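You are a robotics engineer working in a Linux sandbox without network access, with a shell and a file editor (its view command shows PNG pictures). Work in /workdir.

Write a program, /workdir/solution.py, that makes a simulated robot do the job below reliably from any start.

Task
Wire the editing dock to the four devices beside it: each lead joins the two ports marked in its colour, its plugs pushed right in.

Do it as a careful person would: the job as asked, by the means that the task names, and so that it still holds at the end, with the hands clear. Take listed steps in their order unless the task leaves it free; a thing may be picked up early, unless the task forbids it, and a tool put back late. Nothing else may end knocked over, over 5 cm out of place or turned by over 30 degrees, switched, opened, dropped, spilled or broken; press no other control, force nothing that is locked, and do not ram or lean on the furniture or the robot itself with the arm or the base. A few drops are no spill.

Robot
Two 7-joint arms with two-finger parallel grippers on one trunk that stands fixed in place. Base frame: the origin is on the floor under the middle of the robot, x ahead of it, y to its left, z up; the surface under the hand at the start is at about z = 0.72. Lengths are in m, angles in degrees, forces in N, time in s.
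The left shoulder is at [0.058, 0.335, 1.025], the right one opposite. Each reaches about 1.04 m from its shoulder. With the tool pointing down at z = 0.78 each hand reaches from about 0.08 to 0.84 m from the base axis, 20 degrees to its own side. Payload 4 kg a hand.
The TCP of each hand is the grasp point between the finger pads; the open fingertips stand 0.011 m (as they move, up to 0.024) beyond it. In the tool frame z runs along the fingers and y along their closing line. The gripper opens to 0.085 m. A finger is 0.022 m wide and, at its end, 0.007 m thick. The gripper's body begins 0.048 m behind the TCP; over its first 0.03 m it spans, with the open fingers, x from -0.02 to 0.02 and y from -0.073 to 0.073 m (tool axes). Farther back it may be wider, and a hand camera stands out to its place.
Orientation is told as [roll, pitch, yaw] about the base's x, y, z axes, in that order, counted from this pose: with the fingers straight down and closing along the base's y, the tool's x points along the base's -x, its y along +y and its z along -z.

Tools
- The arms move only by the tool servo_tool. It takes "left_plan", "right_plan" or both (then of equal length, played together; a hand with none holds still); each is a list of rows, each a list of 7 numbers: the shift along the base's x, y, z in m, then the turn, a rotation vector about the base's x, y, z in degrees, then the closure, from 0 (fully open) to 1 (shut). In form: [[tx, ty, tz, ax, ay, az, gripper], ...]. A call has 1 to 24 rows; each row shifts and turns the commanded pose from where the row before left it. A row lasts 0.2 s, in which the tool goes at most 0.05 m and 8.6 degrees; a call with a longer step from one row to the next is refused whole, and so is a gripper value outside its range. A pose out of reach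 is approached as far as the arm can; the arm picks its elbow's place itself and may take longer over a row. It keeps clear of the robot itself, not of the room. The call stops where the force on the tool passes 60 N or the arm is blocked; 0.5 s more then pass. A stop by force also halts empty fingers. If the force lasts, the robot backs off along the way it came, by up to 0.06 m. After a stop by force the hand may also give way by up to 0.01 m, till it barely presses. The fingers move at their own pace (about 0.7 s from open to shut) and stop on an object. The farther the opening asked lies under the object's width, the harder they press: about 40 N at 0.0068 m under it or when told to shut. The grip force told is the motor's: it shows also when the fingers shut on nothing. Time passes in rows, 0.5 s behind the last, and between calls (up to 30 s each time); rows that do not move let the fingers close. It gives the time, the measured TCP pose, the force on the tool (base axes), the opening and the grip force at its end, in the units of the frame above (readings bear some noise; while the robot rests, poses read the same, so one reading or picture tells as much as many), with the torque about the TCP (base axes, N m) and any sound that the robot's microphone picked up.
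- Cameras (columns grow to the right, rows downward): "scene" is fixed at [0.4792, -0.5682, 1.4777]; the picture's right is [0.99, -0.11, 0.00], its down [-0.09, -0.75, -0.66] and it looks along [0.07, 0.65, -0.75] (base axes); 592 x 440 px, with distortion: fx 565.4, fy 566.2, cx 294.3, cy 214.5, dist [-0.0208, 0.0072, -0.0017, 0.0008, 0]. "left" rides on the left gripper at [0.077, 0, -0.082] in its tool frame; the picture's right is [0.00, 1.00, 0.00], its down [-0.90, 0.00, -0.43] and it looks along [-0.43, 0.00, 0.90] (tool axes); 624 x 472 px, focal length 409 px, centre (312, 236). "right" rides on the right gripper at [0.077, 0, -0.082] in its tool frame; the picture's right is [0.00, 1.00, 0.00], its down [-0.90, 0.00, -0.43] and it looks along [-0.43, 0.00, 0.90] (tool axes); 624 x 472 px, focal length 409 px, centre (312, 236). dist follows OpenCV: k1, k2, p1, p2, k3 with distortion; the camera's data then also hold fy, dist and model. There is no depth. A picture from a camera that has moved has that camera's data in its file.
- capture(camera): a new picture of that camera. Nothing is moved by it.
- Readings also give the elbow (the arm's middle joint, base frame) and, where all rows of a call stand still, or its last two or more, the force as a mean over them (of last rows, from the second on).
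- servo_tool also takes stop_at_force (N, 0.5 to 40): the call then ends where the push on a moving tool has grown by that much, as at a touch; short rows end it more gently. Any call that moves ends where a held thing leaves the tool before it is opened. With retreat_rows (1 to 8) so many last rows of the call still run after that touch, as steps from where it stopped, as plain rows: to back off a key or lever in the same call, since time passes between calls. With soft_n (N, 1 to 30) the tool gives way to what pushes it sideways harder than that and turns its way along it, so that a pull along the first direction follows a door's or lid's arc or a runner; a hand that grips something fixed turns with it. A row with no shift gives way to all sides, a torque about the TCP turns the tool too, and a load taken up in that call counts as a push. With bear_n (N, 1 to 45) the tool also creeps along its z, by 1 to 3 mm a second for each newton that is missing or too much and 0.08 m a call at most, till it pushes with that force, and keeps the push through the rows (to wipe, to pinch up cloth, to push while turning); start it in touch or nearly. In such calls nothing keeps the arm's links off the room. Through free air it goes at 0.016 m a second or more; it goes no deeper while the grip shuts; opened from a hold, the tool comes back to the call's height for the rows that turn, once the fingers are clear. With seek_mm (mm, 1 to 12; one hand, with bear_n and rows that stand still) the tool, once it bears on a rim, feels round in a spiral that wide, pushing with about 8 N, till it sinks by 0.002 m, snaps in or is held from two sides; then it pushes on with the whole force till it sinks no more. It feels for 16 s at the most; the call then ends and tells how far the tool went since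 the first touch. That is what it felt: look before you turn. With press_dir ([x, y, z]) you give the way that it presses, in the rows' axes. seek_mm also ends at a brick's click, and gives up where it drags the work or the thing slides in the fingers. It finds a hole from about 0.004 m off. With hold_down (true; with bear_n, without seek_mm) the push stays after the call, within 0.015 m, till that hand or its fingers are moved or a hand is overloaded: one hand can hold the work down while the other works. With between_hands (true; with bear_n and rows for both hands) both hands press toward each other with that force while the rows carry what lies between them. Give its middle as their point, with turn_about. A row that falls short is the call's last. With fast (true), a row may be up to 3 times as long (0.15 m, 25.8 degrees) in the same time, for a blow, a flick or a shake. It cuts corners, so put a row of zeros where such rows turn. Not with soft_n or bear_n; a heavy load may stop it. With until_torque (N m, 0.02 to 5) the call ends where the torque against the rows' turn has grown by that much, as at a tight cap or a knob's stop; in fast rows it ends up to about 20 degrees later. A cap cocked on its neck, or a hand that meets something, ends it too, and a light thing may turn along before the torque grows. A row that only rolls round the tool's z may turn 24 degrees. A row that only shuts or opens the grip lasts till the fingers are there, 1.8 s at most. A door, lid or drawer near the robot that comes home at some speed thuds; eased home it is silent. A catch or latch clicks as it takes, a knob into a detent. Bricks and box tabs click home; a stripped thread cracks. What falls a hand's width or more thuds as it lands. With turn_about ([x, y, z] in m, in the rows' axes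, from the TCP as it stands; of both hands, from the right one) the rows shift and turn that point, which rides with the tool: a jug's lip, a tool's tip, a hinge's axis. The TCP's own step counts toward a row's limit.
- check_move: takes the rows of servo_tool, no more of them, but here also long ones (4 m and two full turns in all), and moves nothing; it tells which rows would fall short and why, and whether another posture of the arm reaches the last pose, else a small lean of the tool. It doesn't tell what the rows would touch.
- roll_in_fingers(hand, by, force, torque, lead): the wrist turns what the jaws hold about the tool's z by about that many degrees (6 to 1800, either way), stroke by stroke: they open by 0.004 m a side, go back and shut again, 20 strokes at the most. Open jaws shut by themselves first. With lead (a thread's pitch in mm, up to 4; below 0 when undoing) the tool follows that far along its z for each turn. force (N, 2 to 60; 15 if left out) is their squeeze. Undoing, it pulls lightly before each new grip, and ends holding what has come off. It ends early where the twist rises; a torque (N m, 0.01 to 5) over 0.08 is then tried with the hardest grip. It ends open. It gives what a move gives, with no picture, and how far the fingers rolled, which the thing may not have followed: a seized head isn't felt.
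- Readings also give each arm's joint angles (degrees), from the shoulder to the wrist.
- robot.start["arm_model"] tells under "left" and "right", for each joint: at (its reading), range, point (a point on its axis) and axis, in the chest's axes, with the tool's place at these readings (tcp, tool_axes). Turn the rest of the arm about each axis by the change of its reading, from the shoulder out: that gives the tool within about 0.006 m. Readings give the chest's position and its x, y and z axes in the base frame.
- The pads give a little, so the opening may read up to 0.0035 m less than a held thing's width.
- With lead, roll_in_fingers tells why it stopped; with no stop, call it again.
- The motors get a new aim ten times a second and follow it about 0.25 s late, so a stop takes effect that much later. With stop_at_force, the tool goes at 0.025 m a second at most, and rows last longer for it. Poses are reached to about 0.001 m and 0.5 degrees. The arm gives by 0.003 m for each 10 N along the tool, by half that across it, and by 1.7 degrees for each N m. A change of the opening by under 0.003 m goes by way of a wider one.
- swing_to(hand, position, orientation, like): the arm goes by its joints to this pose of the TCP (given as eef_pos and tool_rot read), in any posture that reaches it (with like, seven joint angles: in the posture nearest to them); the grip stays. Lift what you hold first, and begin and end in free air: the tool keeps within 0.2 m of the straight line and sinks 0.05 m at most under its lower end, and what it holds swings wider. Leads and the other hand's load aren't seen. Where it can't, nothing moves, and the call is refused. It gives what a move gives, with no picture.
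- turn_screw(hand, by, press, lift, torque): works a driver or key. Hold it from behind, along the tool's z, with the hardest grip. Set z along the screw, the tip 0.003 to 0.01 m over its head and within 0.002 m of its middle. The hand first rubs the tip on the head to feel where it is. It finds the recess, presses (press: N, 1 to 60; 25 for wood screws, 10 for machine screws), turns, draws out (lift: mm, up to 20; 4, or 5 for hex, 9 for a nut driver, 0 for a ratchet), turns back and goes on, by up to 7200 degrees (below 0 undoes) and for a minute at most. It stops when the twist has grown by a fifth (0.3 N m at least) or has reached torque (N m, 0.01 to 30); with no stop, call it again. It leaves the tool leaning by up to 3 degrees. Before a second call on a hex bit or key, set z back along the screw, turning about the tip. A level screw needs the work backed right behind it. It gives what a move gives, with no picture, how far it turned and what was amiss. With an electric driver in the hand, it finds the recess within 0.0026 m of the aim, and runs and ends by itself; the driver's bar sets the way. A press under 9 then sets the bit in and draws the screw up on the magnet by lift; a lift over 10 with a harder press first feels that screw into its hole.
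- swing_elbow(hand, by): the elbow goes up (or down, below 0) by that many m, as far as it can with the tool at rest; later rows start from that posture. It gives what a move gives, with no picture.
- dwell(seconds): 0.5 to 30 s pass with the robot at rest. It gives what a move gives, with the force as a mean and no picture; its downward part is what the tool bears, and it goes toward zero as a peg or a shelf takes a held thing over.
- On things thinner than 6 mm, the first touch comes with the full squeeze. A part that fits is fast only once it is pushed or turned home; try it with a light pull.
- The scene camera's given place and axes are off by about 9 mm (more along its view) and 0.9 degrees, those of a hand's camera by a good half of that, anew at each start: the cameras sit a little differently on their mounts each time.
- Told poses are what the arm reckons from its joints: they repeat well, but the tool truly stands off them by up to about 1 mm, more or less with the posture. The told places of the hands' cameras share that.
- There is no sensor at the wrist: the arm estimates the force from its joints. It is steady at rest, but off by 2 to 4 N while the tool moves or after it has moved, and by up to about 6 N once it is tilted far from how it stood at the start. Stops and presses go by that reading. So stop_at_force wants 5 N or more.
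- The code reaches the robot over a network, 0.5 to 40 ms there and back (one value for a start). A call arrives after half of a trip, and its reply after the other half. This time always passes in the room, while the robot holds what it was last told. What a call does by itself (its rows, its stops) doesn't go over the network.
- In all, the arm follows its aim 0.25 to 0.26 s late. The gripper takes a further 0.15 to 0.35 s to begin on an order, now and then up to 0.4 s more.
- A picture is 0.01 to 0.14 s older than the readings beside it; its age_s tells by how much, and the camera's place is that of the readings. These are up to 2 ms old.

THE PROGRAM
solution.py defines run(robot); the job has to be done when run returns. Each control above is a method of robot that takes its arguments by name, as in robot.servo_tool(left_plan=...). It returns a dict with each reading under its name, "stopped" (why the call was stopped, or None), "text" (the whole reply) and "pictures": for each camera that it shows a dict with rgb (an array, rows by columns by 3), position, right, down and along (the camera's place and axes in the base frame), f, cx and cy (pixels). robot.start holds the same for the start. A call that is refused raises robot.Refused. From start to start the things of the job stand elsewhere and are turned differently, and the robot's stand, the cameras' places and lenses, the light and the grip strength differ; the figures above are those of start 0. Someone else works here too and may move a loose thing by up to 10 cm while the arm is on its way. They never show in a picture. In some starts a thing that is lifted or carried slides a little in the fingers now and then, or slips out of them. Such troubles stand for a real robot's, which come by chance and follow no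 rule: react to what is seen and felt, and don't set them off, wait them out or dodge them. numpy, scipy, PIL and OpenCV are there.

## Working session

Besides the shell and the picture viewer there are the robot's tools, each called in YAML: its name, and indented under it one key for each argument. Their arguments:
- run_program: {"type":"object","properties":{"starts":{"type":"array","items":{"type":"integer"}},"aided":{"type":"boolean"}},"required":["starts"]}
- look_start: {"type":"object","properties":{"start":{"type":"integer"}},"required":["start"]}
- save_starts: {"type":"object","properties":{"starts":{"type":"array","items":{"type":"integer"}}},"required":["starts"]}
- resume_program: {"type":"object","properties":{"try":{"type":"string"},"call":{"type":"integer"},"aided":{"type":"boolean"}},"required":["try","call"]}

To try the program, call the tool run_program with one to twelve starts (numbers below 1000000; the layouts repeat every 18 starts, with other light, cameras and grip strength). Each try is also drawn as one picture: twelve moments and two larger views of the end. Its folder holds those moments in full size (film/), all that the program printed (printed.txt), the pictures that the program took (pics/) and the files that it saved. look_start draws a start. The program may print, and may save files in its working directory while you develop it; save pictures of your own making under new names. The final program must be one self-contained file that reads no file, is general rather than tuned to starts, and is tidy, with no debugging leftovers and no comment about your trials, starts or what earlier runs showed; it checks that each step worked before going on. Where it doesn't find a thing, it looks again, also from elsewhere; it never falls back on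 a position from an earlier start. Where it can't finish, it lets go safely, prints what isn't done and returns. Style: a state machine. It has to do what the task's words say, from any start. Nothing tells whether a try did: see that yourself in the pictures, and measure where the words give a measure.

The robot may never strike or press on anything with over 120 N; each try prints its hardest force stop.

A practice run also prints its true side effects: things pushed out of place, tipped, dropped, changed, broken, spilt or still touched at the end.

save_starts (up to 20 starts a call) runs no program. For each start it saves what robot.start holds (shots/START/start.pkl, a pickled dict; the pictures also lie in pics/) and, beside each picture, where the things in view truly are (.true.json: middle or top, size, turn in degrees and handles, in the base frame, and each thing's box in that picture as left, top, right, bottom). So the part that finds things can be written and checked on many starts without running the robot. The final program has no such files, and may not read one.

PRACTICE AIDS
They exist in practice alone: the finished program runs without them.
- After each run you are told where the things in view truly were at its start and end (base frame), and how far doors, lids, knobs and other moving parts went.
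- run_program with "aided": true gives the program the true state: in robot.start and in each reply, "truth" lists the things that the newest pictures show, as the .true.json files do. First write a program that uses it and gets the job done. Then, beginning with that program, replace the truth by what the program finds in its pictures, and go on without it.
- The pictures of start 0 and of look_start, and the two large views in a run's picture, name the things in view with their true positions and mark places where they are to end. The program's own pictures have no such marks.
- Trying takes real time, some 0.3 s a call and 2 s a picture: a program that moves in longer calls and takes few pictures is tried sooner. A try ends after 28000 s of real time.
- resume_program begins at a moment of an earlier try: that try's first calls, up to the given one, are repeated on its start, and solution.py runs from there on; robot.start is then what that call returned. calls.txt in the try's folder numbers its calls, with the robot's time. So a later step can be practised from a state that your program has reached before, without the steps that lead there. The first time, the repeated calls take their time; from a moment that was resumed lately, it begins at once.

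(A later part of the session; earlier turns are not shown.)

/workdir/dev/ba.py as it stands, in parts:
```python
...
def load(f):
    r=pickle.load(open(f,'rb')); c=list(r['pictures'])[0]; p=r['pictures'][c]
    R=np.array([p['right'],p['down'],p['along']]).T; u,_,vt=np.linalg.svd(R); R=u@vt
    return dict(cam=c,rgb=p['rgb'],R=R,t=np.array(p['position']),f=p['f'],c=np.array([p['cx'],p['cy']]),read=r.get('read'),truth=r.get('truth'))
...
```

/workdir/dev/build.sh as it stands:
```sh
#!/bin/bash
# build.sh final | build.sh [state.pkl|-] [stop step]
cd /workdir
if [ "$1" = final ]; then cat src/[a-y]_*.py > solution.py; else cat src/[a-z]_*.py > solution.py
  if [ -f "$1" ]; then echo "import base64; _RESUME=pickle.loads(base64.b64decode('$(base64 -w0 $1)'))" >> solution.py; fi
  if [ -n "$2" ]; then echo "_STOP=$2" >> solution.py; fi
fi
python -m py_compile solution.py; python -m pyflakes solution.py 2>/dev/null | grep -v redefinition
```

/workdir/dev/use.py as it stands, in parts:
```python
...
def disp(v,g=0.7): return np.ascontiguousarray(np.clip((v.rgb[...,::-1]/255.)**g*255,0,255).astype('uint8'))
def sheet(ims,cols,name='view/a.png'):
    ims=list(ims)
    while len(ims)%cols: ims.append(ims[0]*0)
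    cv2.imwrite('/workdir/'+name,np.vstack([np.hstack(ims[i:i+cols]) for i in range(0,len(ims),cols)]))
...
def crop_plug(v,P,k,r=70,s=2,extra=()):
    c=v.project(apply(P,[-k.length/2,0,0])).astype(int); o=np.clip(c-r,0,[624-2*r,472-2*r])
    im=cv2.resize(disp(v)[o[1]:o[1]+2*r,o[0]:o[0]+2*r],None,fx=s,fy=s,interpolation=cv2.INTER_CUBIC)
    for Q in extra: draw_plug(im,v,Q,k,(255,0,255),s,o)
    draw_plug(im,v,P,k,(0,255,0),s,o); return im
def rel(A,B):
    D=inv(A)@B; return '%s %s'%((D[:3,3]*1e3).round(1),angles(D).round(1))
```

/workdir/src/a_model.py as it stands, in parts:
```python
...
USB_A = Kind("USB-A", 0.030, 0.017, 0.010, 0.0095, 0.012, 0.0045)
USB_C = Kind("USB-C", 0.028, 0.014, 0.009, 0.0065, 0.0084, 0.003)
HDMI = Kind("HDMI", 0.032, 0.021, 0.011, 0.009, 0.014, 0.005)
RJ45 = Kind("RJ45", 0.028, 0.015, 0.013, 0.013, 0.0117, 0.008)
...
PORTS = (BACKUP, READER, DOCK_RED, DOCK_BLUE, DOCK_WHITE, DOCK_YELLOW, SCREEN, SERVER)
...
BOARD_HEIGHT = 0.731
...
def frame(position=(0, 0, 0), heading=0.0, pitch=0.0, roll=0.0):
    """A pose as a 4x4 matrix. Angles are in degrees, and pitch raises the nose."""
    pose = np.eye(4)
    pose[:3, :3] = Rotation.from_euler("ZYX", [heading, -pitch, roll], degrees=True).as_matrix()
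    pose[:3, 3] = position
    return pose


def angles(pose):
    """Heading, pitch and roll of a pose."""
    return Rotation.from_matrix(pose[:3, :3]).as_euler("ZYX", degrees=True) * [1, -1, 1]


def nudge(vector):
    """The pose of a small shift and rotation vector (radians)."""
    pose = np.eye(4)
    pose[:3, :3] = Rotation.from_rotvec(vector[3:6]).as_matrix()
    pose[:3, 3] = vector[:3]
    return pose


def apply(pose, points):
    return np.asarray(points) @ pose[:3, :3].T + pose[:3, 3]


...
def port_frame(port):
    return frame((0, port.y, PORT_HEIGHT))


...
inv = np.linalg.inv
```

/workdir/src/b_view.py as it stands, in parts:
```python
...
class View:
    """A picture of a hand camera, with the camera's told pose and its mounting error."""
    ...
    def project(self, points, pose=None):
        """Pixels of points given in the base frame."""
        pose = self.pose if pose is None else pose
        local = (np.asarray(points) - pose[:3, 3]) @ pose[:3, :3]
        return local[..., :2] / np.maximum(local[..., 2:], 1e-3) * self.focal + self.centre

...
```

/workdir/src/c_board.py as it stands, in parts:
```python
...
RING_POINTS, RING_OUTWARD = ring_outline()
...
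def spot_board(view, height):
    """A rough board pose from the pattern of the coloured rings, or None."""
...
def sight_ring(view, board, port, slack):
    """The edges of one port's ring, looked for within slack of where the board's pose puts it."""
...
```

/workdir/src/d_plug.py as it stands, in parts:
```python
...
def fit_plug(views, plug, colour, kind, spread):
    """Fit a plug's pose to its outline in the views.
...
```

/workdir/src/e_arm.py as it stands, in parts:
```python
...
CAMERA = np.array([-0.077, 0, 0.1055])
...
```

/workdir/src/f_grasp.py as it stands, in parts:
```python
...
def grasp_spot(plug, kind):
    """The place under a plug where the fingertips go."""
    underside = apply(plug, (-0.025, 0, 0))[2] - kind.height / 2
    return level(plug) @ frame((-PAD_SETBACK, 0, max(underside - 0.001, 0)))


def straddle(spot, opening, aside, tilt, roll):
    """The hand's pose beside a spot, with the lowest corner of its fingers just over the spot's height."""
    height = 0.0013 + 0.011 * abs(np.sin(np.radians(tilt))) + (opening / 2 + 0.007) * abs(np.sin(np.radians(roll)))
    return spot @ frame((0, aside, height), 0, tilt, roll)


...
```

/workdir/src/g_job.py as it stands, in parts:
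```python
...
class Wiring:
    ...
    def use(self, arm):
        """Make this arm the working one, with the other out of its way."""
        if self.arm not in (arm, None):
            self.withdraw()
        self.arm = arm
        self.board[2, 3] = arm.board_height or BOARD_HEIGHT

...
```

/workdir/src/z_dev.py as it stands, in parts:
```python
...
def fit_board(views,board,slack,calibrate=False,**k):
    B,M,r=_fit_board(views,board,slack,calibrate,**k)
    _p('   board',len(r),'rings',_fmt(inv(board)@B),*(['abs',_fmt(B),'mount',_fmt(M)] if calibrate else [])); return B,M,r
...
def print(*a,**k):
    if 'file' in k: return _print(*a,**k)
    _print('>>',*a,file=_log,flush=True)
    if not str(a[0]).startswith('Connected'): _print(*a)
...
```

View /workdir/view/a.png

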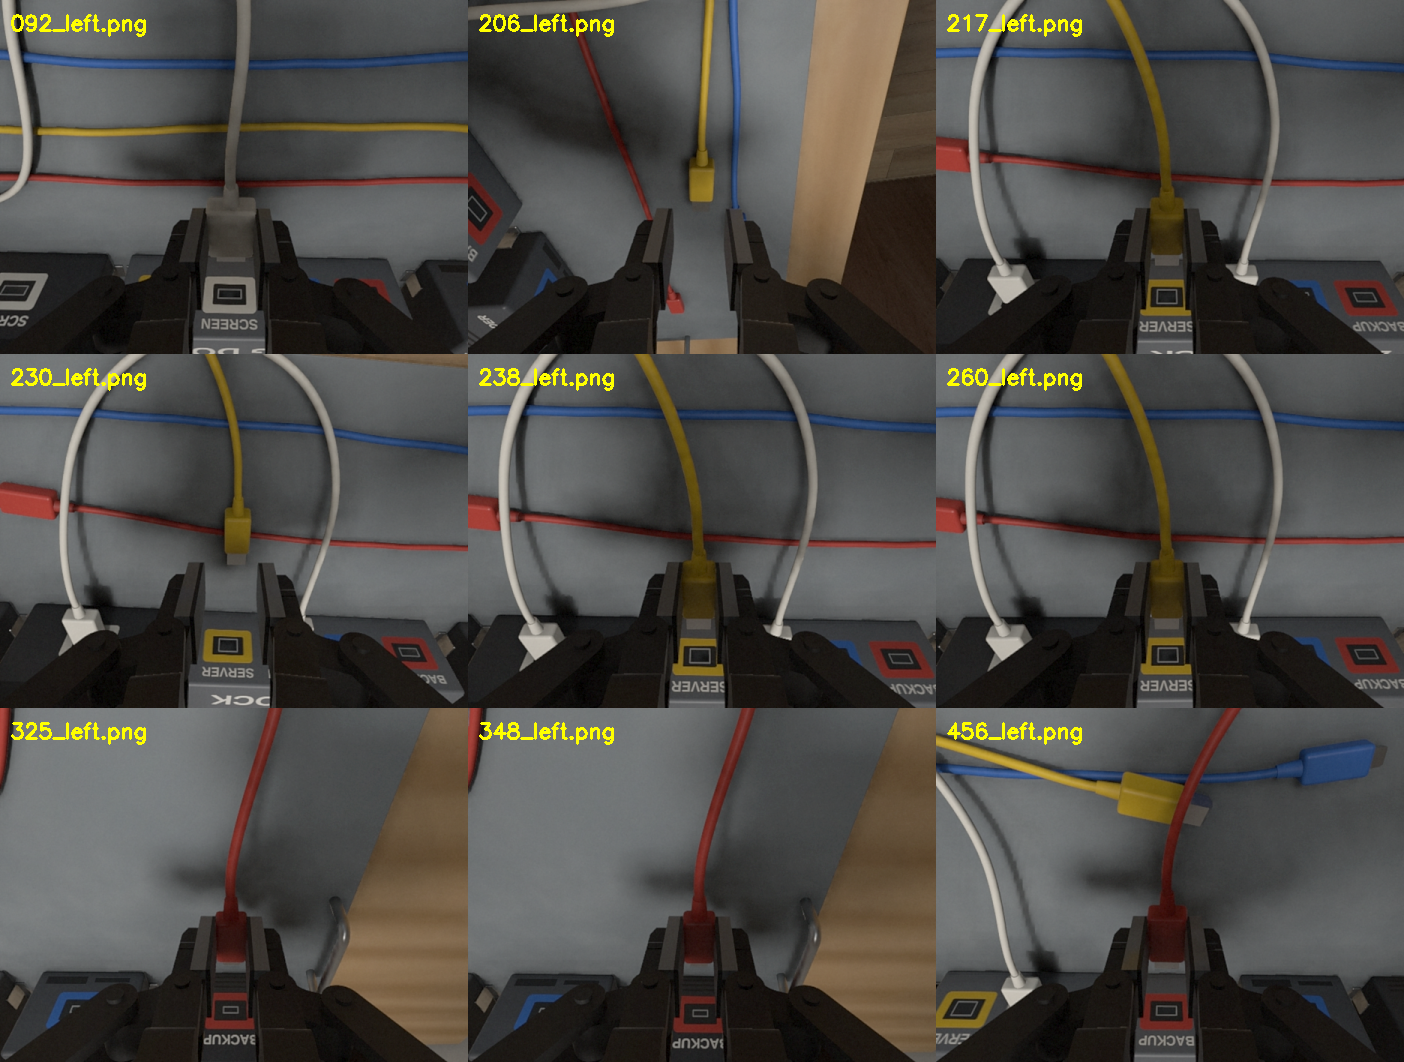

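```bash
cd /workdir && cat runs/020_start3010/pics/217_left.json; cat dev/use.py; bash dev/build.sh; grep -n "board .*abs" runs/019_*/log.txt | cut -c1-200 | head -60
```

```text
{"position": [0.5241, -0.0156, 0.8569], "right": [0.0318, 0.9995, 0.0021], "down": [0.747, -0.0252, 0.6643], "along": [0.6639, -0.0196, -0.7475], "f": 409.1, "cx": 312.0, "cy": 236.0, "age_s": 0.04}import glob,pickle,json,time,sys,os
for _f in sorted(glob.glob('/workdir/src/[a-y]_*.py')): exec(compile(open(_f).read(),_f,'exec'))
np.set_printoptions(precision=4,suppress=True,linewidth=170)
def loadv(f,mount=None):
    r=pickle.load(open(f,'rb')); c=list(r['pictures'])[0]
    v=View(r['pictures'][c],r['read'][c+'_grip_width'] if c!='scene' else 0.2,np.eye(4) if mount is None else mount); v.cam=c; v.read=r['read']; v.truth=r.get('truth'); v.tag=r.get('tag'); v.extra=r.get('extra'); v.file=f
    return v
def disp(v,g=0.7): return np.ascontiguousarray(np.clip((v.rgb[...,::-1]/255.)**g*255,0,255).astype('uint8'))
def sheet(ims,cols,name='view/a.png'):
    ims=list(ims)
    while len(ims)%cols: ims.append(ims[0]*0)
    cv2.imwrite('/workdir/'+name,np.vstack([np.hstack(ims[i:i+cols]) for i in range(0,len(ims),cols)]))
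def line3(im,v,P,col,s=1,o=(0,0)):
    q=((v.project(P)+0.5-o)*s-0.5)
    cv2.polylines(im,[np.round(q*16).astype(np.int32)],False,col,1,cv2.LINE_AA,4)
KINDS={17:USB_A,14:USB_C,21:HDMI,15:RJ45}
def true_plugs(truth):
    out=[]
    for t in truth or []:
        if 'plug' in t['name']:
            k=KINDS[round(t['size'][0]*1000)]
            out.append((t['name'].split()[0],k,frame(t['centre'],t['yaw']+90)@frame((t['size'][2]/2-k.tip,0,0)),t['tilt']))
    return out
def draw_plug(im,v,P,k,col=(0,255,0),s=1,o=(0,0)):
    pts=np.concatenate(plug_outline(v,P,k))[:,0]
    for q in (v.project(apply(P,pts))+0.5-o)*s-0.5: cv2.circle(im,tuple(np.round(q*16).astype(int)),12,col,-1,cv2.LINE_AA,4)
def crop_plug(v,P,k,r=70,s=2,extra=()):
    c=v.project(apply(P,[-k.length/2,0,0])).astype(int); o=np.clip(c-r,0,[624-2*r,472-2*r])
    im=cv2.resize(disp(v)[o[1]:o[1]+2*r,o[0]:o[0]+2*r],None,fx=s,fy=s,interpolation=cv2.INTER_CUBIC)
    for Q in extra: draw_plug(im,v,Q,k,(255,0,255),s,o)
    draw_plug(im,v,P,k,(0,255,0),s,o); return im
def rel(A,B):
    D=inv(A)@B; return '%s %s'%((D[:3,3]*1e3).round(1),angles(D).round(1))
runs/019_start1008/log.txt:12:   board 35 rings [ 1.1 -3.5  0.7] [-0. -0.  0.] abs [722.9  31.8 731.7] [ 3.4 -0.   0. ] mount [-6.   1.9  4.2] [ 0.  -0.4  0. ]
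runs/019_start1008/log.txt:13:   board 35 rings [ 0. -0. -0.] [-0. -0.  0.] abs [722.9  31.8 731.8] [ 3.4 -0.   0. ] mount [-5.9  1.9  4.2] [ 0.  -0.4  0. ]
runs/019_start1008/log.txt:21:   board 37 rings [ 4.6  1.4 -1.1] [ 0.8 -0.   0. ] abs [723.3  32.3 729.9] [ 3. -0.  0.] mount [  4.6   2.6 -11.3] [-0.6  0.1  0.1]
runs/019_start1008/log.txt:22:   board 37 rings [-0.1  0.   0. ] [-0. -0.  0.] abs [723.2  32.3 729.6] [ 3. -0.  0.] mount [  4.5   2.3 -11.2] [-0.6  0.1  0. ]
runs/019_start1010/log.txt:12:   board 34 rings [-6.3 -3.9  1.1] [-0.4 -0.   0. ] abs [724.8 -51.5 732.1] [-0. -0.  0.] mount [-0.4 -1.2  3.3] [0.2 0.7 0.4]
runs/019_start1010/log.txt:13:   board 34 rings [-0.1 -0.   0. ] [ 0. -0.  0.] abs [724.7 -51.5 731.7] [ 0. -0.  0.] mount [-0.4 -1.6  3.5] [0.2 0.7 0.4]
runs/019_start1010/log.txt:21:   board 35 rings [-3.3  5.7 -0.8] [ 0.3 -0.   0. ] abs [724.2 -51.3 730.2] [-0.2 -0.   0. ] mount [ 3.9 -3.1  8.5] [-0.2  0.  -0.1]
runs/019_start1010/log.txt:22:   board 35 rings [-0.1  0.   0. ] [-0. -0.  0.] abs [724.1 -51.3 729.9] [-0.2 -0.   0. ] mount [ 3.9 -3.5  8.6] [-0.1  0.  -0.1]
runs/019_start1011/log.txt:12:   board 36 rings [ 1.5 -8.9  1.7] [-0.2 -0.   0. ] abs [716.9  37.4 732.7] [ 2.7 -0.   0. ] mount [-6.3  3.3 -2.9] [0.1 0.4 0.1]
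runs/019_start1011/log.txt:13:   board 36 rings [-0.1 -0.   0. ] [ 0. -0.  0.] abs [716.8  37.4 732.3] [ 2.8 -0.   0. ] mount [-6.5  2.9 -2.7] [0.1 0.4 0.1]
runs/019_start1011/log.txt:21:   board 36 rings [ 9.7 -0.2 -1.3] [ 0.2 -0.   0. ] abs [716.6  37.3 729.7] [ 2.6 -0.   0. ] mount [1.3 4.1 7.9] [-0.1  0.3 -0.3]
runs/019_start1011/log.txt:22:   board 36 rings [-0.1 -0.   0. ] [-0. -0.  0.] abs [716.5  37.3 729.4] [ 2.6 -0.   0. ] mount [1.3 3.8 8.1] [-0.1  0.3 -0.4]
runs/019_start1023/log.txt:12:   board 35 rings [0.  3.6 1.5] [ 0.6 -0.   0. ] abs [727.8  47.3 732.5] [-5. -0.  0.] mount [3.3 4.  2.5] [-0.4 -0.2  0.3]
runs/019_start1023/log.txt:13:   board 35 rings [-0.  0.  0.] [ 0. -0.  0.] abs [727.8  47.3 732.1] [-5. -0.  0.] mount [3.3 3.6 2.8] [-0.4 -0.2  0.3]
runs/019_start1023/log.txt:21:   board 35 rings [-1.6  4.6 -1.6] [-0.9 -0.   0. ] abs [728.2  47.4 729.4] [-5.2 -0.   0. ] mount [ 1.2 -0.8 -1.5] [ 0.7 -0.5  0.1]
runs/019_start1023/log.txt:22:   board 35 rings [-0. -0.  0.] [-0. -0.  0.] abs [728.2  47.4 729.3] [-5.2 -0.   0. ] mount [ 1.2 -0.8 -1.5] [ 0.7 -0.5  0.1]
runs/019_start1024/log.txt:12:   board 35 rings [2.4 7.1 1.3] [ 0.6 -0.   0. ] abs [709.7 -95.  732.3] [-0.6 -0.   0. ] mount [ 1.7  0.6 -4.1] [-0.4 -0.8 -0.4]
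runs/019_start1024/log.txt:13:   board 36 rings [-0.1  0.   0. ] [ 0. -0.  0.] abs [709.7 -95.  732.1] [-0.6 -0.   0. ] mount [ 1.8  0.4 -4. ] [-0.4 -0.8 -0.4]
runs/019_start1024/log.txt:21:   board 36 rings [ 5.5 -7.4 -1. ] [ 0.5 -0.   0. ] abs [709.7 -95.1 730. ] [-0.7 -0.   0. ] mount [ 1.4  1.4 -3.4] [-0.3  1.2 -0.3]
runs/019_start1024/log.txt:22:   board 36 rings [-0.1 -0.1  0. ] [-0. -0.  0.] abs [709.6 -95.2 729.5] [-0.7 -0.   0. ] mount [ 1.3  0.9 -3.1] [-0.3  1.2 -0.3]
runs/019_start1025/log.txt:12:   board 35 rings [ 1.7 -1.   1.5] [-0.2 -0.   0. ] abs [716.  -79.8 732.5] [-3. -0.  0.] mount [ 0.9  1.6 -0.4] [ 0.1  0.3 -0.2]
runs/019_start1025/log.txt:13:   board 35 rings [-0. -0.  0.] [-0. -0.  0.] abs [716.  -79.8 732.1] [-3. -0.  0.] mount [ 0.9  1.3 -0.2] [ 0.1  0.3 -0.2]
runs/019_start1025/log.txt:21:   board 35 rings [-2.6 -7.8 -1. ] [-0.1 -0.   0. ] abs [715.7 -79.8 730. ] [-3.1 -0.   0. ] mount [-8.3 -0.7 -5. ] [ 0.1 -0.2  0.3]
runs/019_start1025/log.txt:22:   board 35 rings [-0.  0.  0.] [ 0. -0.  0.] abs [715.7 -79.8 729.6] [-3.1 -0.   0. ] mount [-8.4 -1.1 -4.8] [ 0.1 -0.2  0.2]
runs/019_start1999/log.txt:12:   board 35 rings [-6.8 10.7 -0.5] [-0.6 -0.   0. ] abs [487.4 507.6 730.5] [45.6 -0.   0. ] mount [ 7.8 -2.2  5.1] [ 0.4 -0.2  0.3]
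runs/019_start1999/log.txt:13:   board 35 rings [-0.1 -0.   0. ] [ 0. -0.  0.] abs [487.4 507.6 729.7] [45.6 -0.   0. ] mount [ 7.8 -3.1  5.4] [ 0.4 -0.2  0.2]
runs/019_start2004/log.txt:14:   board 35 rings [-8.3 -4.1  1.1] [ 1.1 -0.   0. ] abs [709.9 -29.8 732.1] [ 2.4 -0.   0. ] mount [ 0.4 -3.3 -1.3] [-0.8  0.3  0.1]
runs/019_start2004/log.txt:15:   board 35 rings [-0. -0.  0.] [-0. -0.  0.] abs [709.9 -29.9 731.8] [ 2.4 -0.   0. ] mount [ 0.4 -3.6 -1.1] [-0.8  0.4  0. ]
runs/019_start2004/log.txt:23:   board 37 rings [ 0.3 -0.  -1.9] [ 0.6 -0.   0. ] abs [709.5 -30.9 729.1] [ 2.2 -0.   0. ] mount [ 2.3 -1.6 -9.4] [-0.4  0.1 -0. ]
runs/019_start2004/log.txt:24:   board 37 rings [ 0.  0. -0.] [ 0. -0.  0.] abs [709.5 -30.9 729.4] [ 2.2 -0.   0. ] mount [ 2.3 -1.2 -9.6] [-0.4  0.  -0. ]
runs/019_start2007/log.txt:12:   board 35 rings [-13.9  -2.3   1.7] [ 0.5 -0.   0. ] abs [722.9 -28.1 732.7] [-0.6 -0.   0. ] mount [ 0.4 -2.6  2.4] [-0.3 -0.1  0.8]
runs/019_start2007/log.txt:13:   board 35 rings [-0.1 -0.   0. ] [ 0. -0.  0.] abs [722.8 -28.1 731.9] [-0.5 -0.   0. ] mount [ 0.5 -3.5  2.8] [-0.3 -0.1  0.8]
runs/019_start2007/log.txt:21:   board 37 rings [ 0.8 -1.3 -0.2] [-0.6 -0.   0. ] abs [722.9 -28.3 730.8] [-0.4 -0.   0. ] mount [-0.5  2.  -5.4] [ 0.4 -0.   0.1]
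runs/019_start2007/log.txt:22:   board 37 rings [-0.2 -0.   0. ] [-0.1 -0.   0. ] abs [722.7 -28.3 730.1] [-0.5 -0.   0. ] mount [-0.3  1.2 -5. ] [0.5 0.  0.1]
runs/019_start2009/log.txt:12:   board 36 rings [4.2 1.4 1.1] [ 0.2 -0.   0. ] abs [703.9 -46.6 732.1] [ 0.1 -0.   0. ] mount [-2.7  4.4 -2.4] [-0.2 -0.5 -0. ]
runs/019_start2009/log.txt:13:   board 36 rings [-0. -0.  0.] [-0.1 -0.   0. ] abs [703.9 -46.6 732. ] [ 0.1 -0.   0. ] mount [-2.7  4.2 -2.4] [-0.1 -0.5 -0. ]
runs/019_start2009/log.txt:21:   board 35 rings [ 1.7  1.2 -1.7] [ 0.2 -0.   0. ] abs [704.4 -47.1 729.3] [-0.1 -0.   0. ] mount [ 1.6  1.  -0.5] [-0.1 -0.   0.1]
runs/019_start2009/log.txt:22:   board 35 rings [-0. -0.  0.] [ 0. -0.  0.] abs [704.3 -47.1 729.3] [-0. -0.  0.] mount [ 1.6  1.  -0.5] [-0.1 -0.   0.1]
runs/019_start2010/log.txt:12:   board 35 rings [-3.5 -4.   1.4] [ 0.4 -0.   0. ] abs [ 740.4 -107.   732.4] [ 1.8 -0.   0. ] mount [-3.2  3.7 10.7] [-0.3 -0.3  0.7]
runs/019_start2010/log.txt:13:   board 35 rings [0.  0.1 0. ] [-0. -0.  0.] abs [ 740.4 -106.9  732.2] [ 1.8 -0.   0. ] mount [-3.1  3.5 10.9] [-0.3 -0.3  0.6]
runs/019_start2010/log.txt:21:   board 38 rings [ 3.2  0.3 -1.2] [ 0.5 -0.   0. ] abs [ 739.6 -106.2  729.8] [ 1.8 -0.   0. ] mount [ 1.3  1.  -6.7] [-0.3 -0.1 -0.1]
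runs/019_start2010/log.txt:22:   board 38 rings [-0.2 -0.1  0. ] [-0.1 -0.   0. ] abs [ 739.4 -106.3  729.4] [ 1.7 -0.   0. ] mount [ 1.3  0.6 -6.6] [-0.3 -0.1 -0.1]
runs/019_start2011/log.txt:12:   board 35 rings [-1.6 -3.   2.4] [-0.1 -0.   0. ] abs [720.2  55.1 733.4] [-3.3 -0.   0. ] mount [1.4 0.1 7.7] [ 0.2  0.3 -0.1]
runs/019_start2011/log.txt:13:   board 35 rings [-0.1  0.   0. ] [ 0. -0.  0.] abs [720.   55.2 732.5] [-3.2 -0.   0. ] mount [ 1.3 -0.8  8.1] [ 0.1  0.3 -0.2]
runs/019_start2011/log.txt:21:   board 34 rings [-2.2 -0.1 -1. ] [-0.4 -0.   0. ] abs [720.4  53.9 730. ] [-3.4 -0.   0. ] mount [-2.7 -3.7 -1.9] [ 0.3 -0.4 -0.4]
runs/019_start2011/log.txt:22:   board 34 rings [-0.1 -0.   0. ] [-0.1 -0.   0. ] abs [720.2  53.9 729.5] [-3.5 -0.   0. ] mount [-2.7 -4.2 -1.6] [ 0.4 -0.4 -0.4]
```

```bash
cd /workdir && cat >> dev/use.py <<'E'
def loadp(d,n,opening=0.085,mount=None):
    f=glob.glob('%s/pics/%03d_*.png'%(d,n))[0]; p=json.load(open(f[:-3]+'json')); p['rgb']=cv2.imread(f)[...,::-1].copy()
    return View(p,opening,np.eye(4) if mount is None else mount)
def hand_of(v):
    R=v.told[:3,:3]; H=np.eye(4); c=np.array([[0,1,0],[0.903,0,0.43],[0.43,0,-0.903]]).T
    H[:3,:3]=Rotation.from_matrix(R@c.T).as_matrix(); H[:3,3]=v.told[:3,3]-H[:3,:3]@CAMERA; return H
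E
cat > /tmp/t1.py <<'E'
exec(open('/workdir/dev/use.py').read())
d='runs/020_start3010'
vs=[loadp(d,n) for n in (47,51,54,58,61,66,69)]
b=spot_board(vs[0],BOARD_HEIGHT); print(b[:3,3],angles(b))
B,M,r=fit_board(vs,b,0.018,calibrate=True,height_slack=0.02); print(len(r),B[:3,3],angles(B),M[:3,3]*1e3,angles(M))
B[2,3]-=0.7*np.clip(B[2,3]-BOARD_HEIGHT+0.001,-0.003,0.003)
B,M,r=fit_board(vs,B,0.004,calibrate=True); print(len(r),B[:3,3],angles(B),M[:3,3]*1e3,angles(M))
ims=[]
for n,col,k in((92,'white',HDMI),(217,'yellow',RJ45),(238,'yellow',RJ45),(325,'red',USB_C),(348,'red',USB_C),(456,'red',USB_A)):
    v=loadp(d,n,k.width,M); H=hand_of(v)
    held=frame((0.0175,0,k.height/2-0.009),0,-15)
    held=inv(straddle(grasp_spot(frame((0,0,k.height/2)),k),k.width+0.008,0,15,0))@frame((0,0,k.height/2))
    P,seen=fit_plug([v],H@held,col,k,(0.004,0.0007,0.0008,3,2.5,1))
    P2,seen2=fit_plug([v],H@held,col,k,(0.004,0.002,0.002,3,4,2))
    print(n,seen,rel(H@held,P),'|',seen2,rel(H@held,P2))
    ims.append(crop_plug(v,P,k,r=70,s=3,extra=[H@held]))
sheet(ims,3)
E
python /tmp/t1.py
```

```text
[0.7271 0.0467 0.731 ] [-2.7544 -0.      0.    ]
20 [0.7324 0.0462 0.7259] [-1.4766 -0.      0.    ] [-5.9391  4.7257 -7.2093] [-0.8634 -1.2904  0.8442]
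18 [0.7327 0.0459 0.728 ] [-1.359 -0.     0.   ] [-6.3395  6.0641 -8.279 ] [-0.9735 -1.3199  0.8161]
92 0.4262295081967213 [ 0.8 -1.9 -1.2] [ 1.2 -4.2  1.1] | 0.6885245901639344 [ 3.7 -3.8 -3.1] [ 0.8 -2.1 -0.1]
217 0.09259259259259259 [-4.7  0.  -0.2] [ 0.  -0.3 -0.1] | 0.8148148148148148 [-1.1 -3.8 -3.1] [ 1.3 -4.6  0.4]
238 0.1111111111111111 [ 2.5  0.1 -0. ] [ 0.1 -0.8 -0.5] | 0.7962962962962963 [ 2.4 -3.8 -0.1] [ 1.2 -2.6  0.6]
325 0.10638297872340426 [ 0.2 -0.1  0. ] [-0.  -0.  -0.3] | 0.8723404255319149 [ 1.3 -3.7 -0.8] [ 1.1 -2.   0.1]
348 0.10869565217391304 [ 1.  -0.1  0.1] [ 0.   0.1 -0.7] | 0.7872340425531915 [ 0.9 -3.7  0.3] [1.2 0.6 0.1]
456 0.12962962962962962 [-1.3 -0.2  0.1] [-0.1  0.8  0. ] | 0.8545454545454545 [ 0.3 -3.9 -1.2] [ 0.9 -0.7  1. ]
```

View /workdir/view/a.png

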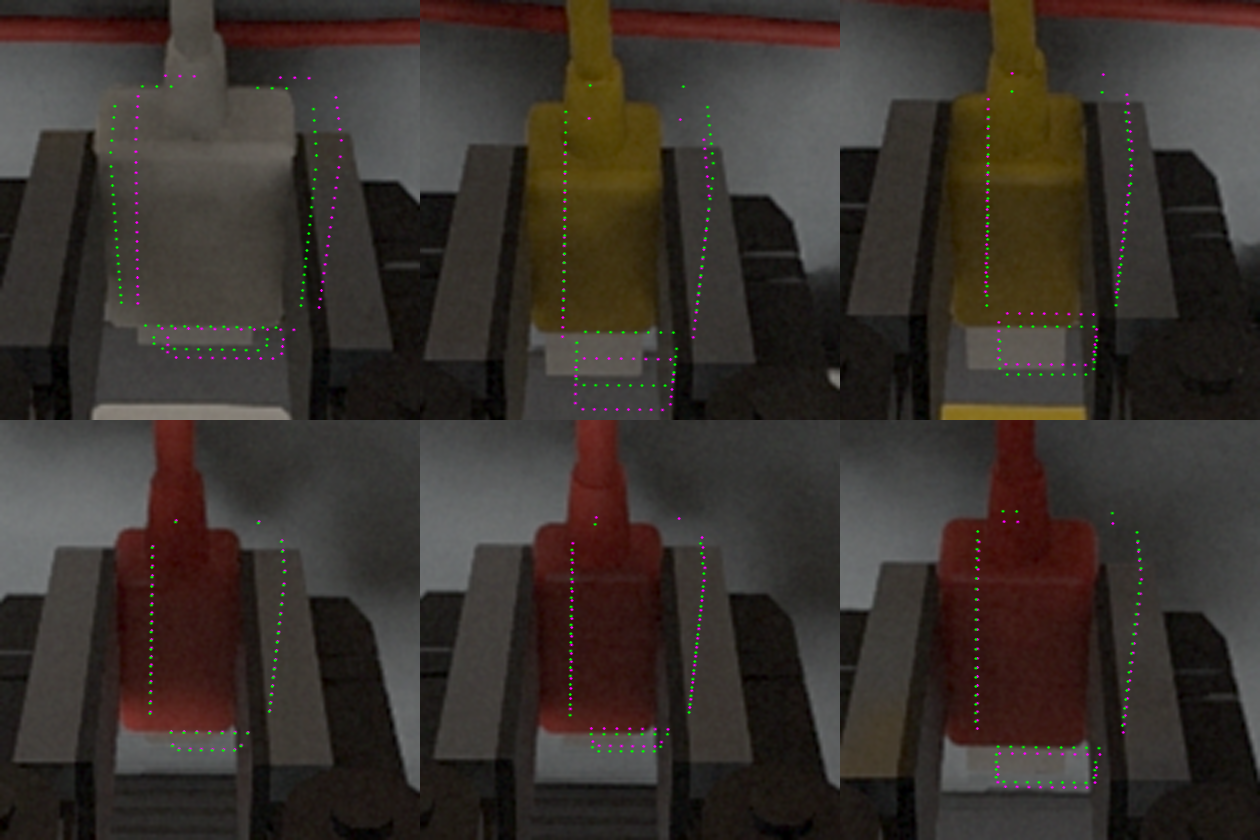

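```bash
cd /workdir && cat > /tmp/t2.py <<'E'
exec(open('/workdir/dev/use.py').read())
d='runs/020_start3010'
vs=[loadp(d,n) for n in (47,51,54,58,61,66,69)]
b=spot_board(vs[0],BOARD_HEIGHT); print(b[:3,3],angles(b))
ims=[]
for v in vs:
    im=disp(v)
    for p in PORTS:
        s=sight_ring(v,b,p,0.018)
        for q in v.project(apply(b@port_frame(p),RING_POINTS)): cv2.circle(im,tuple(q.astype(int)),0,(255,0,255),-1)
        if s:
            for q in s.pixels: cv2.circle(im,tuple(q.astype(int)),1,(0,255,0),-1)
    ims.append(im)
sheet(ims[:6],2)
E
python /tmp/t2.py
```

```text
[0.7271 0.0467 0.731 ] [-2.7544 -0.      0.    ]
```

View /workdir/view/a.png

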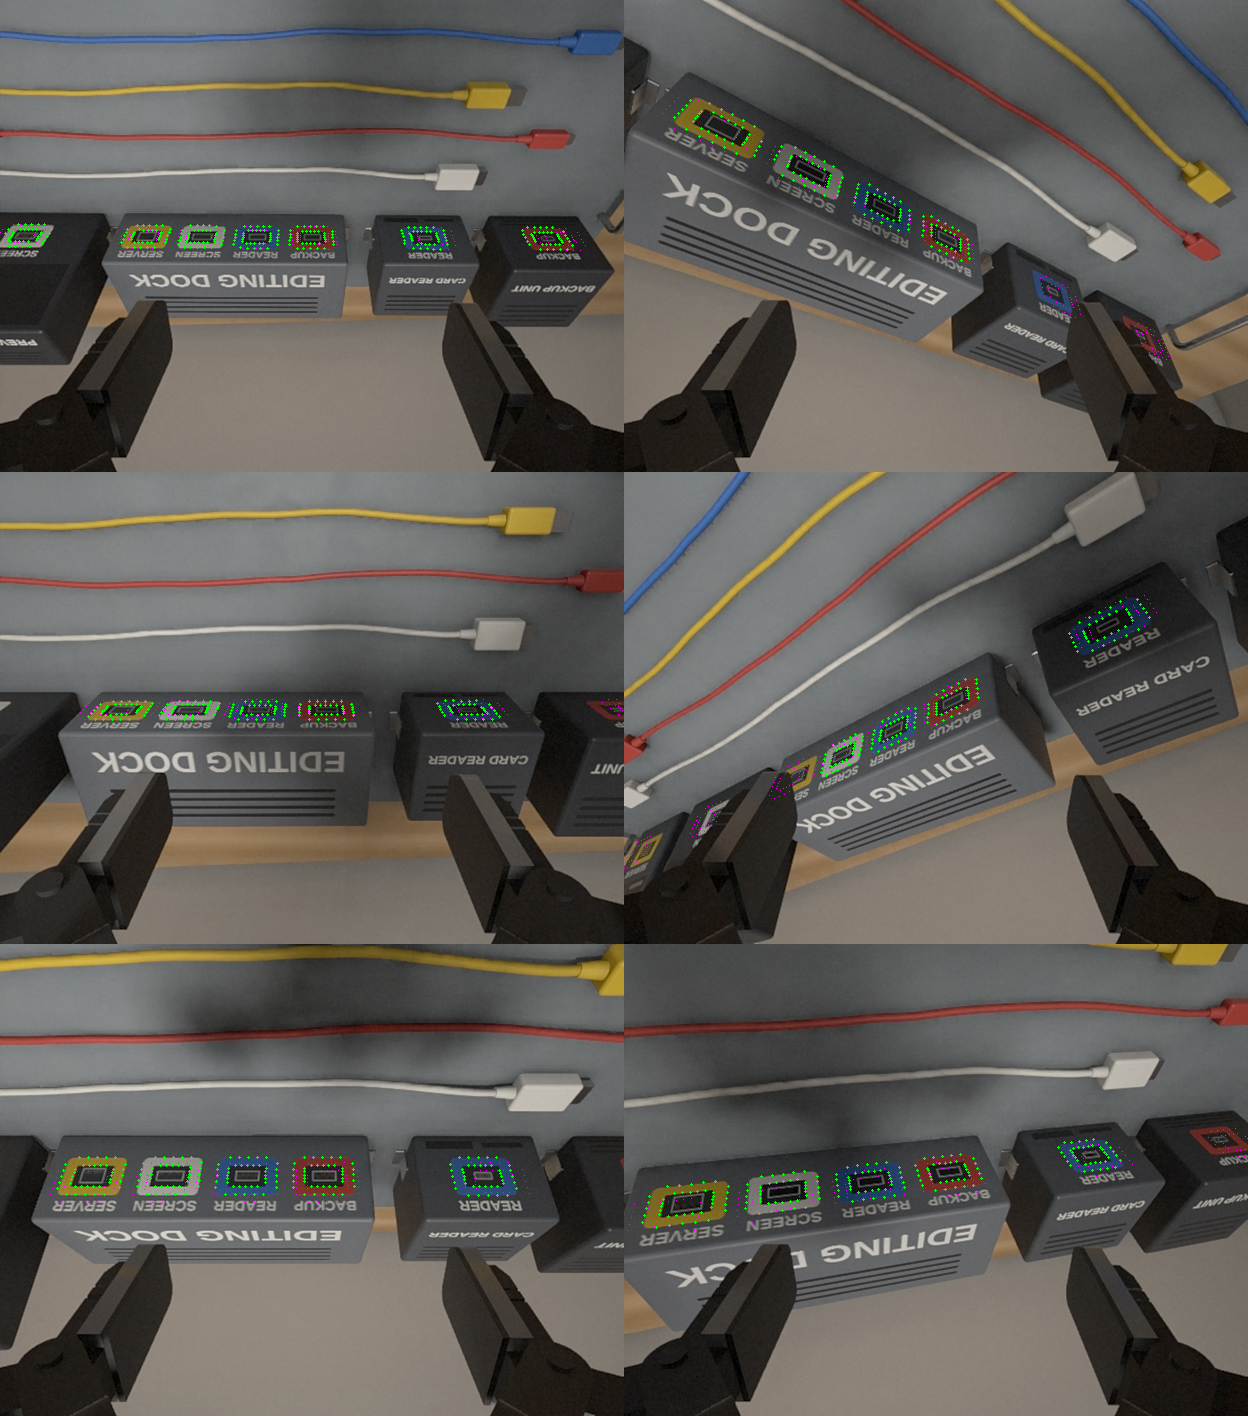

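```bash
cd /workdir && cat > /tmp/t3.py <<'E'
exec(open('/workdir/dev/use.py').read())
d='runs/020_start3010'
ns=(47,51,54,58,61,66,69)
vs=[loadp(d,n) for n in ns]
for n in ns: print(n,open(glob.glob('%s/pics/%03d_*.json'%(d,n))[0]).read())
b=spot_board(vs[0],BOARD_HEIGHT)
_ls=least_squares
def least_squares(*a,**k):
    r=_ls(*a,**k); print('   ls',r.status,r.nfev,r.cost); return r
def show(vs,B):
    for v in vs:
        out=[]
        for p in PORTS:
            s=sight_ring(v,B,p,0.018)
            if s: 
                m=((v.project(apply(B,s.points))-s.pixels)); out.append('%s(%.1f %.1f)'%(p.colour[0],*np.median(m,0)))
        print(*out)
B,M,r=fit_board(vs,b,0.018,calibrate=True,height_slack=0.02); print(len(r),B[:3,3],angles(B),M[:3,3]*1e3,angles(M)); show(vs,B)
for i in range(7):
    vs=[loadp(d,n) for n in ns if n!=ns[i]]
    B,M,r=fit_board(vs,b,0.018,calibrate=True,height_slack=0.02); print(i,len(r),B[:3,3],angles(B),M[:3,3]*1e3,angles(M))
E
python /tmp/t3.py
```

```text
47 {"position": [0.4881, 0.123, 0.9997], "right": [0.0371, 0.9993, 0.0028], "down": [0.7016, -0.0281, 0.712], "along": [0.7116, -0.0245, -0.7022], "f": 409.1, "cx": 312.0, "cy": 236.0, "age_s": 0.038}
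51 {"position": [0.5804, 0.0131, 0.9366], "right": [-0.5305, 0.8476, -0.0037], "down": [0.5933, 0.3744, 0.7125], "along": [0.6054, 0.3758, -0.7016], "f": 409.1, "cx": 312.0, "cy": 236.0, "age_s": 0.019}
54 {"position": [0.6017, 0.1136, 0.9986], "right": [0.0493, 0.9988, 0.001], "down": [0.8785, -0.0439, 0.4758], "along": [0.4752, -0.0225, -0.8796], "f": 409.1, "cx": 312.0, "cy": 236.0, "age_s": 0.021}
58 {"position": [0.5901, 0.2149, 0.9363], "right": [0.6088, 0.7934, -0.0016], "down": [0.5569, -0.4258, 0.7132], "along": [0.5651, -0.435, -0.701], "f": 409.1, "cx": 312.0, "cy": 236.0, "age_s": 0.031}
61 {"position": [0.5224, 0.1182, 0.8794], "right": [0.0509, 0.9987, 0.0023], "down": [0.4932, -0.0271, 0.8694], "along": [0.8684, -0.043, -0.494], "f": 409.1, "cx": 312.0, "cy": 236.0, "age_s": 0.038}
66 {"position": [0.5604, 0.0615, 0.9101], "right": [-0.0483, 0.9676, 0.248], "down": [0.6711, -0.1525, 0.7255], "along": [0.7398, 0.2016, -0.642], "f": 409.1, "cx": 312.0, "cy": 236.0, "age_s": 0.022}
69 {"position": [0.5672, 0.1686, 0.9102], "right": [0.1434, 0.9603, -0.2391], "down": [0.6876, 0.0771, 0.722], "along": [0.7118, -0.2679, -0.6493], "f": 409.1, "cx": 312.0, "cy": 236.0, "age_s": 0.041}
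   ls 2 10 1250.460950354178
   ls 2 4 1244.1497889008022
20 [0.7324 0.0462 0.7259] [-1.4766 -0.      0.    ] [-5.9391  4.7257 -7.2093] [-0.8634 -1.2904  0.8442]
r(0.8 0.2) b(0.8 0.6) r(0.7 0.7) b(0.6 0.5) w(0.7 0.6) y(1.6 -0.4) w(2.0 -0.4)
b(1.1 2.0) r(0.5 1.0) b(-0.1 0.7) w(-0.4 -0.4) y(0.5 -1.3)
b(-2.0 -1.0) r(-1.3 -0.0) b(-1.4 -0.1) w(-1.5 0.4) y(-2.1 0.7)
b(-2.0 -3.0) r(0.3 -2.3) b(0.4 -2.3) w(0.5 -2.2)
b(3.7 1.8) r(3.7 1.7) b(4.4 1.5) w(4.6 0.8) y(5.5 1.4)
r(1.9 2.7) b(1.6 3.1) r(0.8 3.6) b(0.5 2.9) w(-0.3 2.9) y(0.5 2.7)
b(0.9 -5.9) r(2.6 -4.3) b(3.6 -5.2) w(3.7 -4.5) y(4.6 -4.4)
   ls 2 12 1174.0263829650385
   ls 2 5 1174.9500261697185
0 12 [0.7311 0.0464 0.7253] [-2.7122 -0.      0.    ] [-0.0237  3.3526 -7.0637] [-0.0799  0.0174  0.6412]
   ls 2 10 1171.4381168991574
   ls 2 5 1176.7379414791712
1 12 [0.7329 0.0449 0.7264] [-1.4152 -0.      0.    ] [-6.8449  6.4536 -6.9719] [-0.9398 -1.2527  1.0234]
   ls 2 10 1134.2080447595574
   ls 2 5 1112.823021805537
2 15 [0.7327 0.0461 0.7264] [-1.2029 -0.      0.    ] [-6.4337  5.3702 -7.4708] [-1.0247 -1.4202  0.8936]
   ls 2 13 1019.1917124644019
   ls 2 5 996.0529920214315
3 18 [0.7316 0.0483 0.7254] [-1.3346 -0.      0.    ] [-3.7789  5.5247 -7.3382] [-0.9049 -1.3132  1.1512]
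   ls 2 11 854.3338365654948
   ls 2 5 872.5378203480041
4 19 [0.7323 0.0457 0.7277] [-1.2957 -0.      0.    ] [-7.055   3.9322 -8.0035] [-1.0496 -1.3786  0.5568]
   ls 2 10 888.4698532327635
   ls 2 4 865.6182611596892
5 16 [0.7312 0.0447 0.7253] [-2.4057 -0.      0.    ] [-5.7112  0.8084 -6.8093] [-0.2376 -0.9431  0.2882]
   ls 2 11 803.4017927194224
   ls 2 4 791.5090911903211
6 21 [0.7324 0.0466 0.7248] [-1.3701 -0.      0.    ] [-6.4034  5.0576 -6.4559] [-0.8983 -1.4248  1.0353]
```

```bash
cd /workdir && cat > /tmp/t4.py <<'E'
exec(open('/workdir/dev/use.py').read())
d='runs/020_start3010'
def go(ns,b=None):
    vs=[loadp(d,n) for n in ns]
    b=spot_board(vs[0],BOARD_HEIGHT) if b is None else b
    B,M,r=fit_board(vs,b,0.018,calibrate=True,height_slack=0.02); print(ns,len(r),B[:3,3],angles(B),M[:3,3]*1e3,angles(M))
    return B,M
BR,MR=go((18,21,25,28,32,36,40))
go((47,51,54,58),BR); go((61,66,69),BR); go((47,51,54),BR); go((58,61,66,69),BR)
# camera pose from the rings, with the board as the right hand saw it
for n in (12,47,51,54,58,61,66,69,74,96,199,223,245):
    v=loadp(d,n); ss=[s for s in (sight_ring(v,BR,p,0.018) for p in PORTS) if s]
    if len(ss)<3: print(n,len(ss)); continue
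    f=lambda x: np.concatenate([((v.project(apply(BR,s.points),v.told@nudge(x*0.01))-s.pixels)*s.normals).sum(1) for s in ss]+[x])
    r=least_squares(f,np.zeros(6),loss='soft_l1'); print(n,len(ss),(r.x[:3]*10).round(1),np.degrees(r.x[3:]*0.01).round(2),np.median(abs(r.fun)).round(2))
E
python /tmp/t4.py; sed -n 36,62p runs/020_start3010/calls.txt
```

```text
(18, 21, 25, 28, 32, 36, 40) 35 [0.7266 0.0523 0.7322] [-2.4826 -0.      0.    ] [-0.472   1.3955  7.6701] [ 0.2463 -0.4207 -0.134 ]
(47, 51, 54, 58) 20 [0.7324 0.0452 0.7279] [-1.4093 -0.      0.    ] [-8.3643  3.2821 -8.374 ] [-0.9625 -1.5112  0.3914]
(61, 66, 69) 10 [0.7433 0.0627 0.731 ] [ 0.5775 -0.      0.    ] [ 6.2583 10.525  -2.8987] [-2.1835 -2.6344  0.1494]
(47, 51, 54) 17 [0.7354 0.0454 0.7295] [-0.6248 -0.      0.    ] [-11.8552   5.9795  -8.63  ] [-1.5405 -2.1258  0.3595]
(58, 61, 66, 69) 10 [0.7421 0.0451 0.7294] [ 4.5635 -0.      0.    ] [-27.7769  13.9838  -4.969 ] [-4.2958 -6.4227  1.4155]
12 7 [  5.1  -5.8 -11.7] [-0.01  0.57 -0.23] 0.22
47 7 [  5.2  -0.9 -14.2] [-0.2   0.46 -0.25] 0.19
51 4 [  3.1   2.8 -12.7] [-0.42  0.88 -0.34] 0.22
54 5 [  2.2  -0.5 -15.3] [ 0.12  0.54 -0.33] 0.2
58 4 [ -0.3  -0.9 -15.2] [ 0.18  0.44 -0.1 ] 0.22
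61 5 [  3.3   1.9 -13.5] [-0.57  0.9  -0.3 ] 0.23
66 5 [  3.8   1.7 -13.7] [-0.33  0.74 -0.34] 0.22
69 5 [  1.9  -0.8 -14.2] [-0.18  0.57 -0.  ] 0.22
74 5 [  2.7  -1.9 -14.7] [ 0.05  0.55 -0.29] 0.22
96 5 [  4.4   0.4 -14.6] [-0.18  0.33 -0.23] 0.22
199 5 [  4.1   0.  -14.6] [ 0.16  0.41 -0.19] 0.34
223 7 [  4.4  -1.  -14.2] [-0.06  0.37 -0.21] 0.28
245 7 [  4.6  -0.3 -14.7] [ 0.06  0.34 -0.19] 0.32
36 64.6 s servo_tool
37 65.3 s servo_tool
38 66.3 s dwell
39 66.3 s capture
40 68.4 s servo_tool
41 69.4 s dwell
42 69.4 s capture
43 70.9 s servo_tool
44 71.9 s dwell
45 71.9 s capture
46 73.6 s servo_tool
47 74.6 s dwell
48 74.6 s capture
49 76.8 s servo_tool
50 77.8 s dwell
51 77.8 s capture
52 79.9 s swing_elbow
53 81.0 s servo_tool
54 82.0 s dwell
55 82.0 s capture
56 83.5 s servo_tool
57 84.5 s dwell
58 84.5 s capture
59 85.9 s servo_tool
60 87.5 s servo_tool
61 88.5 s dwell
62 88.5 s capture
```

```bash
cd /workdir && cat > /tmp/t5.py <<'E'
exec(open('/workdir/dev/use.py').read())
d='runs/020_start3010'
ns=(47,51,54,58,61,66,69)
BR=frame((0.7266,0.0523,0.7305),-2.5)
_ls=least_squares
def least_squares(*a,**k):
    r=_ls(*a,**k); print('   ls',r.status,r.nfev,round(r.cost,1),r.optimality,r.jac.dtype, np.linalg.norm(r.jac,axis=0).round(0)); return r
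for M0 in (np.eye(4),nudge(np.array([3.5e-3,0,-14.3e-3,0,0,0]))@frame(pitch=0.5)):
    vs=[loadp(d,n,mount=M0) for n in ns]
    B,M,r=fit_board(vs,BR,0.018,calibrate=True,height_slack=0.02); print(len(r),B[:3,3],angles(B),M[:3,3]*1e3,angles(M))
E
python /tmp/t5.py
```

```text
   ls 2 13 1226.1 0.0029340167826887864 float64 [1174. 1359.  329.  229.  140.  131.   48.   75.   82.   27.]
   ls 2 5 1258.9 0.0013795464296890714 float64 [1218. 1412.  344.  256.  146.  135.   51.   77.   87.   28.]
19 [0.7324 0.0463 0.7259] [-1.4159 -0.      0.    ] [-6.0061  4.8707 -7.2481] [-0.9138 -1.3208  0.863 ]
   ls 2 15 1303.6 0.0026721386870320885 float64 [1175. 1410.  335.  236.  144.  131.   51.   76.   85.   27.]
   ls 2 4 1242.6 0.002206230961547817 float64 [1222. 1423.  344.  254.  147.  135.   51.   77.   87.   28.]
20 [0.7323 0.0463 0.7258] [-1.4829 -0.      0.    ] [-5.9111  4.6979 -7.2288] [-0.8529 -1.2927  0.8451]
```

```bash
cd /workdir && cat > /tmp/t6.py <<'E'
exec(open('/workdir/dev/use.py').read())
d='runs/020_start3010'
BR=frame((0.7266,0.0523,0.7305),-2.5)
M0=nudge(np.r_[np.array([4e-3,-0.3e-3,-14.4e-3]),np.radians([0,0.4,-0.22])])
for n in (12,47,51,54,58,61,66,69,74,96,199,223,245,266):
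    v=loadp(d,n,mount=M0); out=[]
    for p in PORTS:
        s=sight_ring(v,BR,p,0.018)
        if s:
            m=((v.project(apply(BR,s.points))-s.pixels)*s.normals).sum(1); sh=np.linalg.lstsq(s.normals,m,rcond=None)[0]; out.append('%s(%.1f %.1f)'%(p.colour[0],*sh))
    print(n,(v.told[:3,3]*1e3).round(),*out)
E
python /tmp/t6.py
```

```text
12 [ 302.  243. 1100.] r(1.9 -5.2) b(2.2 -5.3) r(2.9 -5.3) b(3.0 -5.2) w(3.6 -5.1) y(3.9 -5.3) w(4.5 -5.5)
47 [ 488.  123. 1000.] r(1.5 -0.5) b(1.7 -0.5) r(1.9 -0.5) b(2.0 -0.7) w(2.1 -0.6) y(2.7 -0.6) w(3.1 -0.8)
51 [580.  13. 937.] b(1.3 4.8) r(2.1 6.0) b(2.7 6.8) w(3.6 7.7) y(5.4 9.3)
54 [602. 114. 999.] b(-1.6 -2.4) r(-1.6 -2.3) b(-1.5 -2.3) w(-1.5 -2.1) y(-1.2 -2.0)
58 [590. 215. 936.] b(-7.6 -4.1) r(-6.6 -3.9) b(-6.0 -4.1) w(-5.7 -4.0)
61 [522. 118. 879.] b(2.0 5.1) r(2.8 5.3) b(3.1 5.8) w(3.5 5.7) y(4.8 5.7)
66 [560.  62. 910.] r(0.9 3.0) b(1.1 3.3) r(1.6 4.0) b(2.0 3.8) w(2.6 4.0) y(4.2 4.2)
69 [567. 169. 910.] b(-2.8 -1.0) r(-1.8 -1.2) b(-1.3 -1.6) w(-1.2 -1.8) y(-0.2 -2.1)
74 [ 547.  240. 1031.] r(-0.7 -3.3) b(-0.2 -3.4) r(0.2 -3.3) b(0.4 -3.2) w(0.8 -3.2)
96 [546.  38. 965.] b(-0.1 1.0) r(-0.2 0.9) b(-0.1 0.9) y(0.6 0.7) w(0.5 0.7)
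199 [ 537.  110. 1030.] r(-0.1 -1.5) b(-0.2 -1.5) r(0.0 -1.5) b(0.1 -1.6) w(0.1 -1.7) y(0.4 -1.5) w(0.9 -1.9)
223 [ 542.  103. 1031.] r(-0.2 -1.4) b(-0.2 -1.2) r(0.1 -1.5) b(0.2 -1.4) w(0.1 -1.3) y(0.8 -1.5) w(0.7 -1.7)
245 [ 541.  103. 1031.] r(-0.0 -1.3) b(-0.2 -1.3) r(0.1 -1.3) b(0.1 -1.3) w(6.2 -16.8) y(0.7 -1.4) w(0.9 -1.8)
266 [ 543.  102. 1030.] r(-0.1 -1.6) b(-0.1 -1.5) r(0.1 -1.6) b(0.2 -1.7) w(2.8 -9.3) y(0.8 -1.5) w(1.2 -2.1)
```

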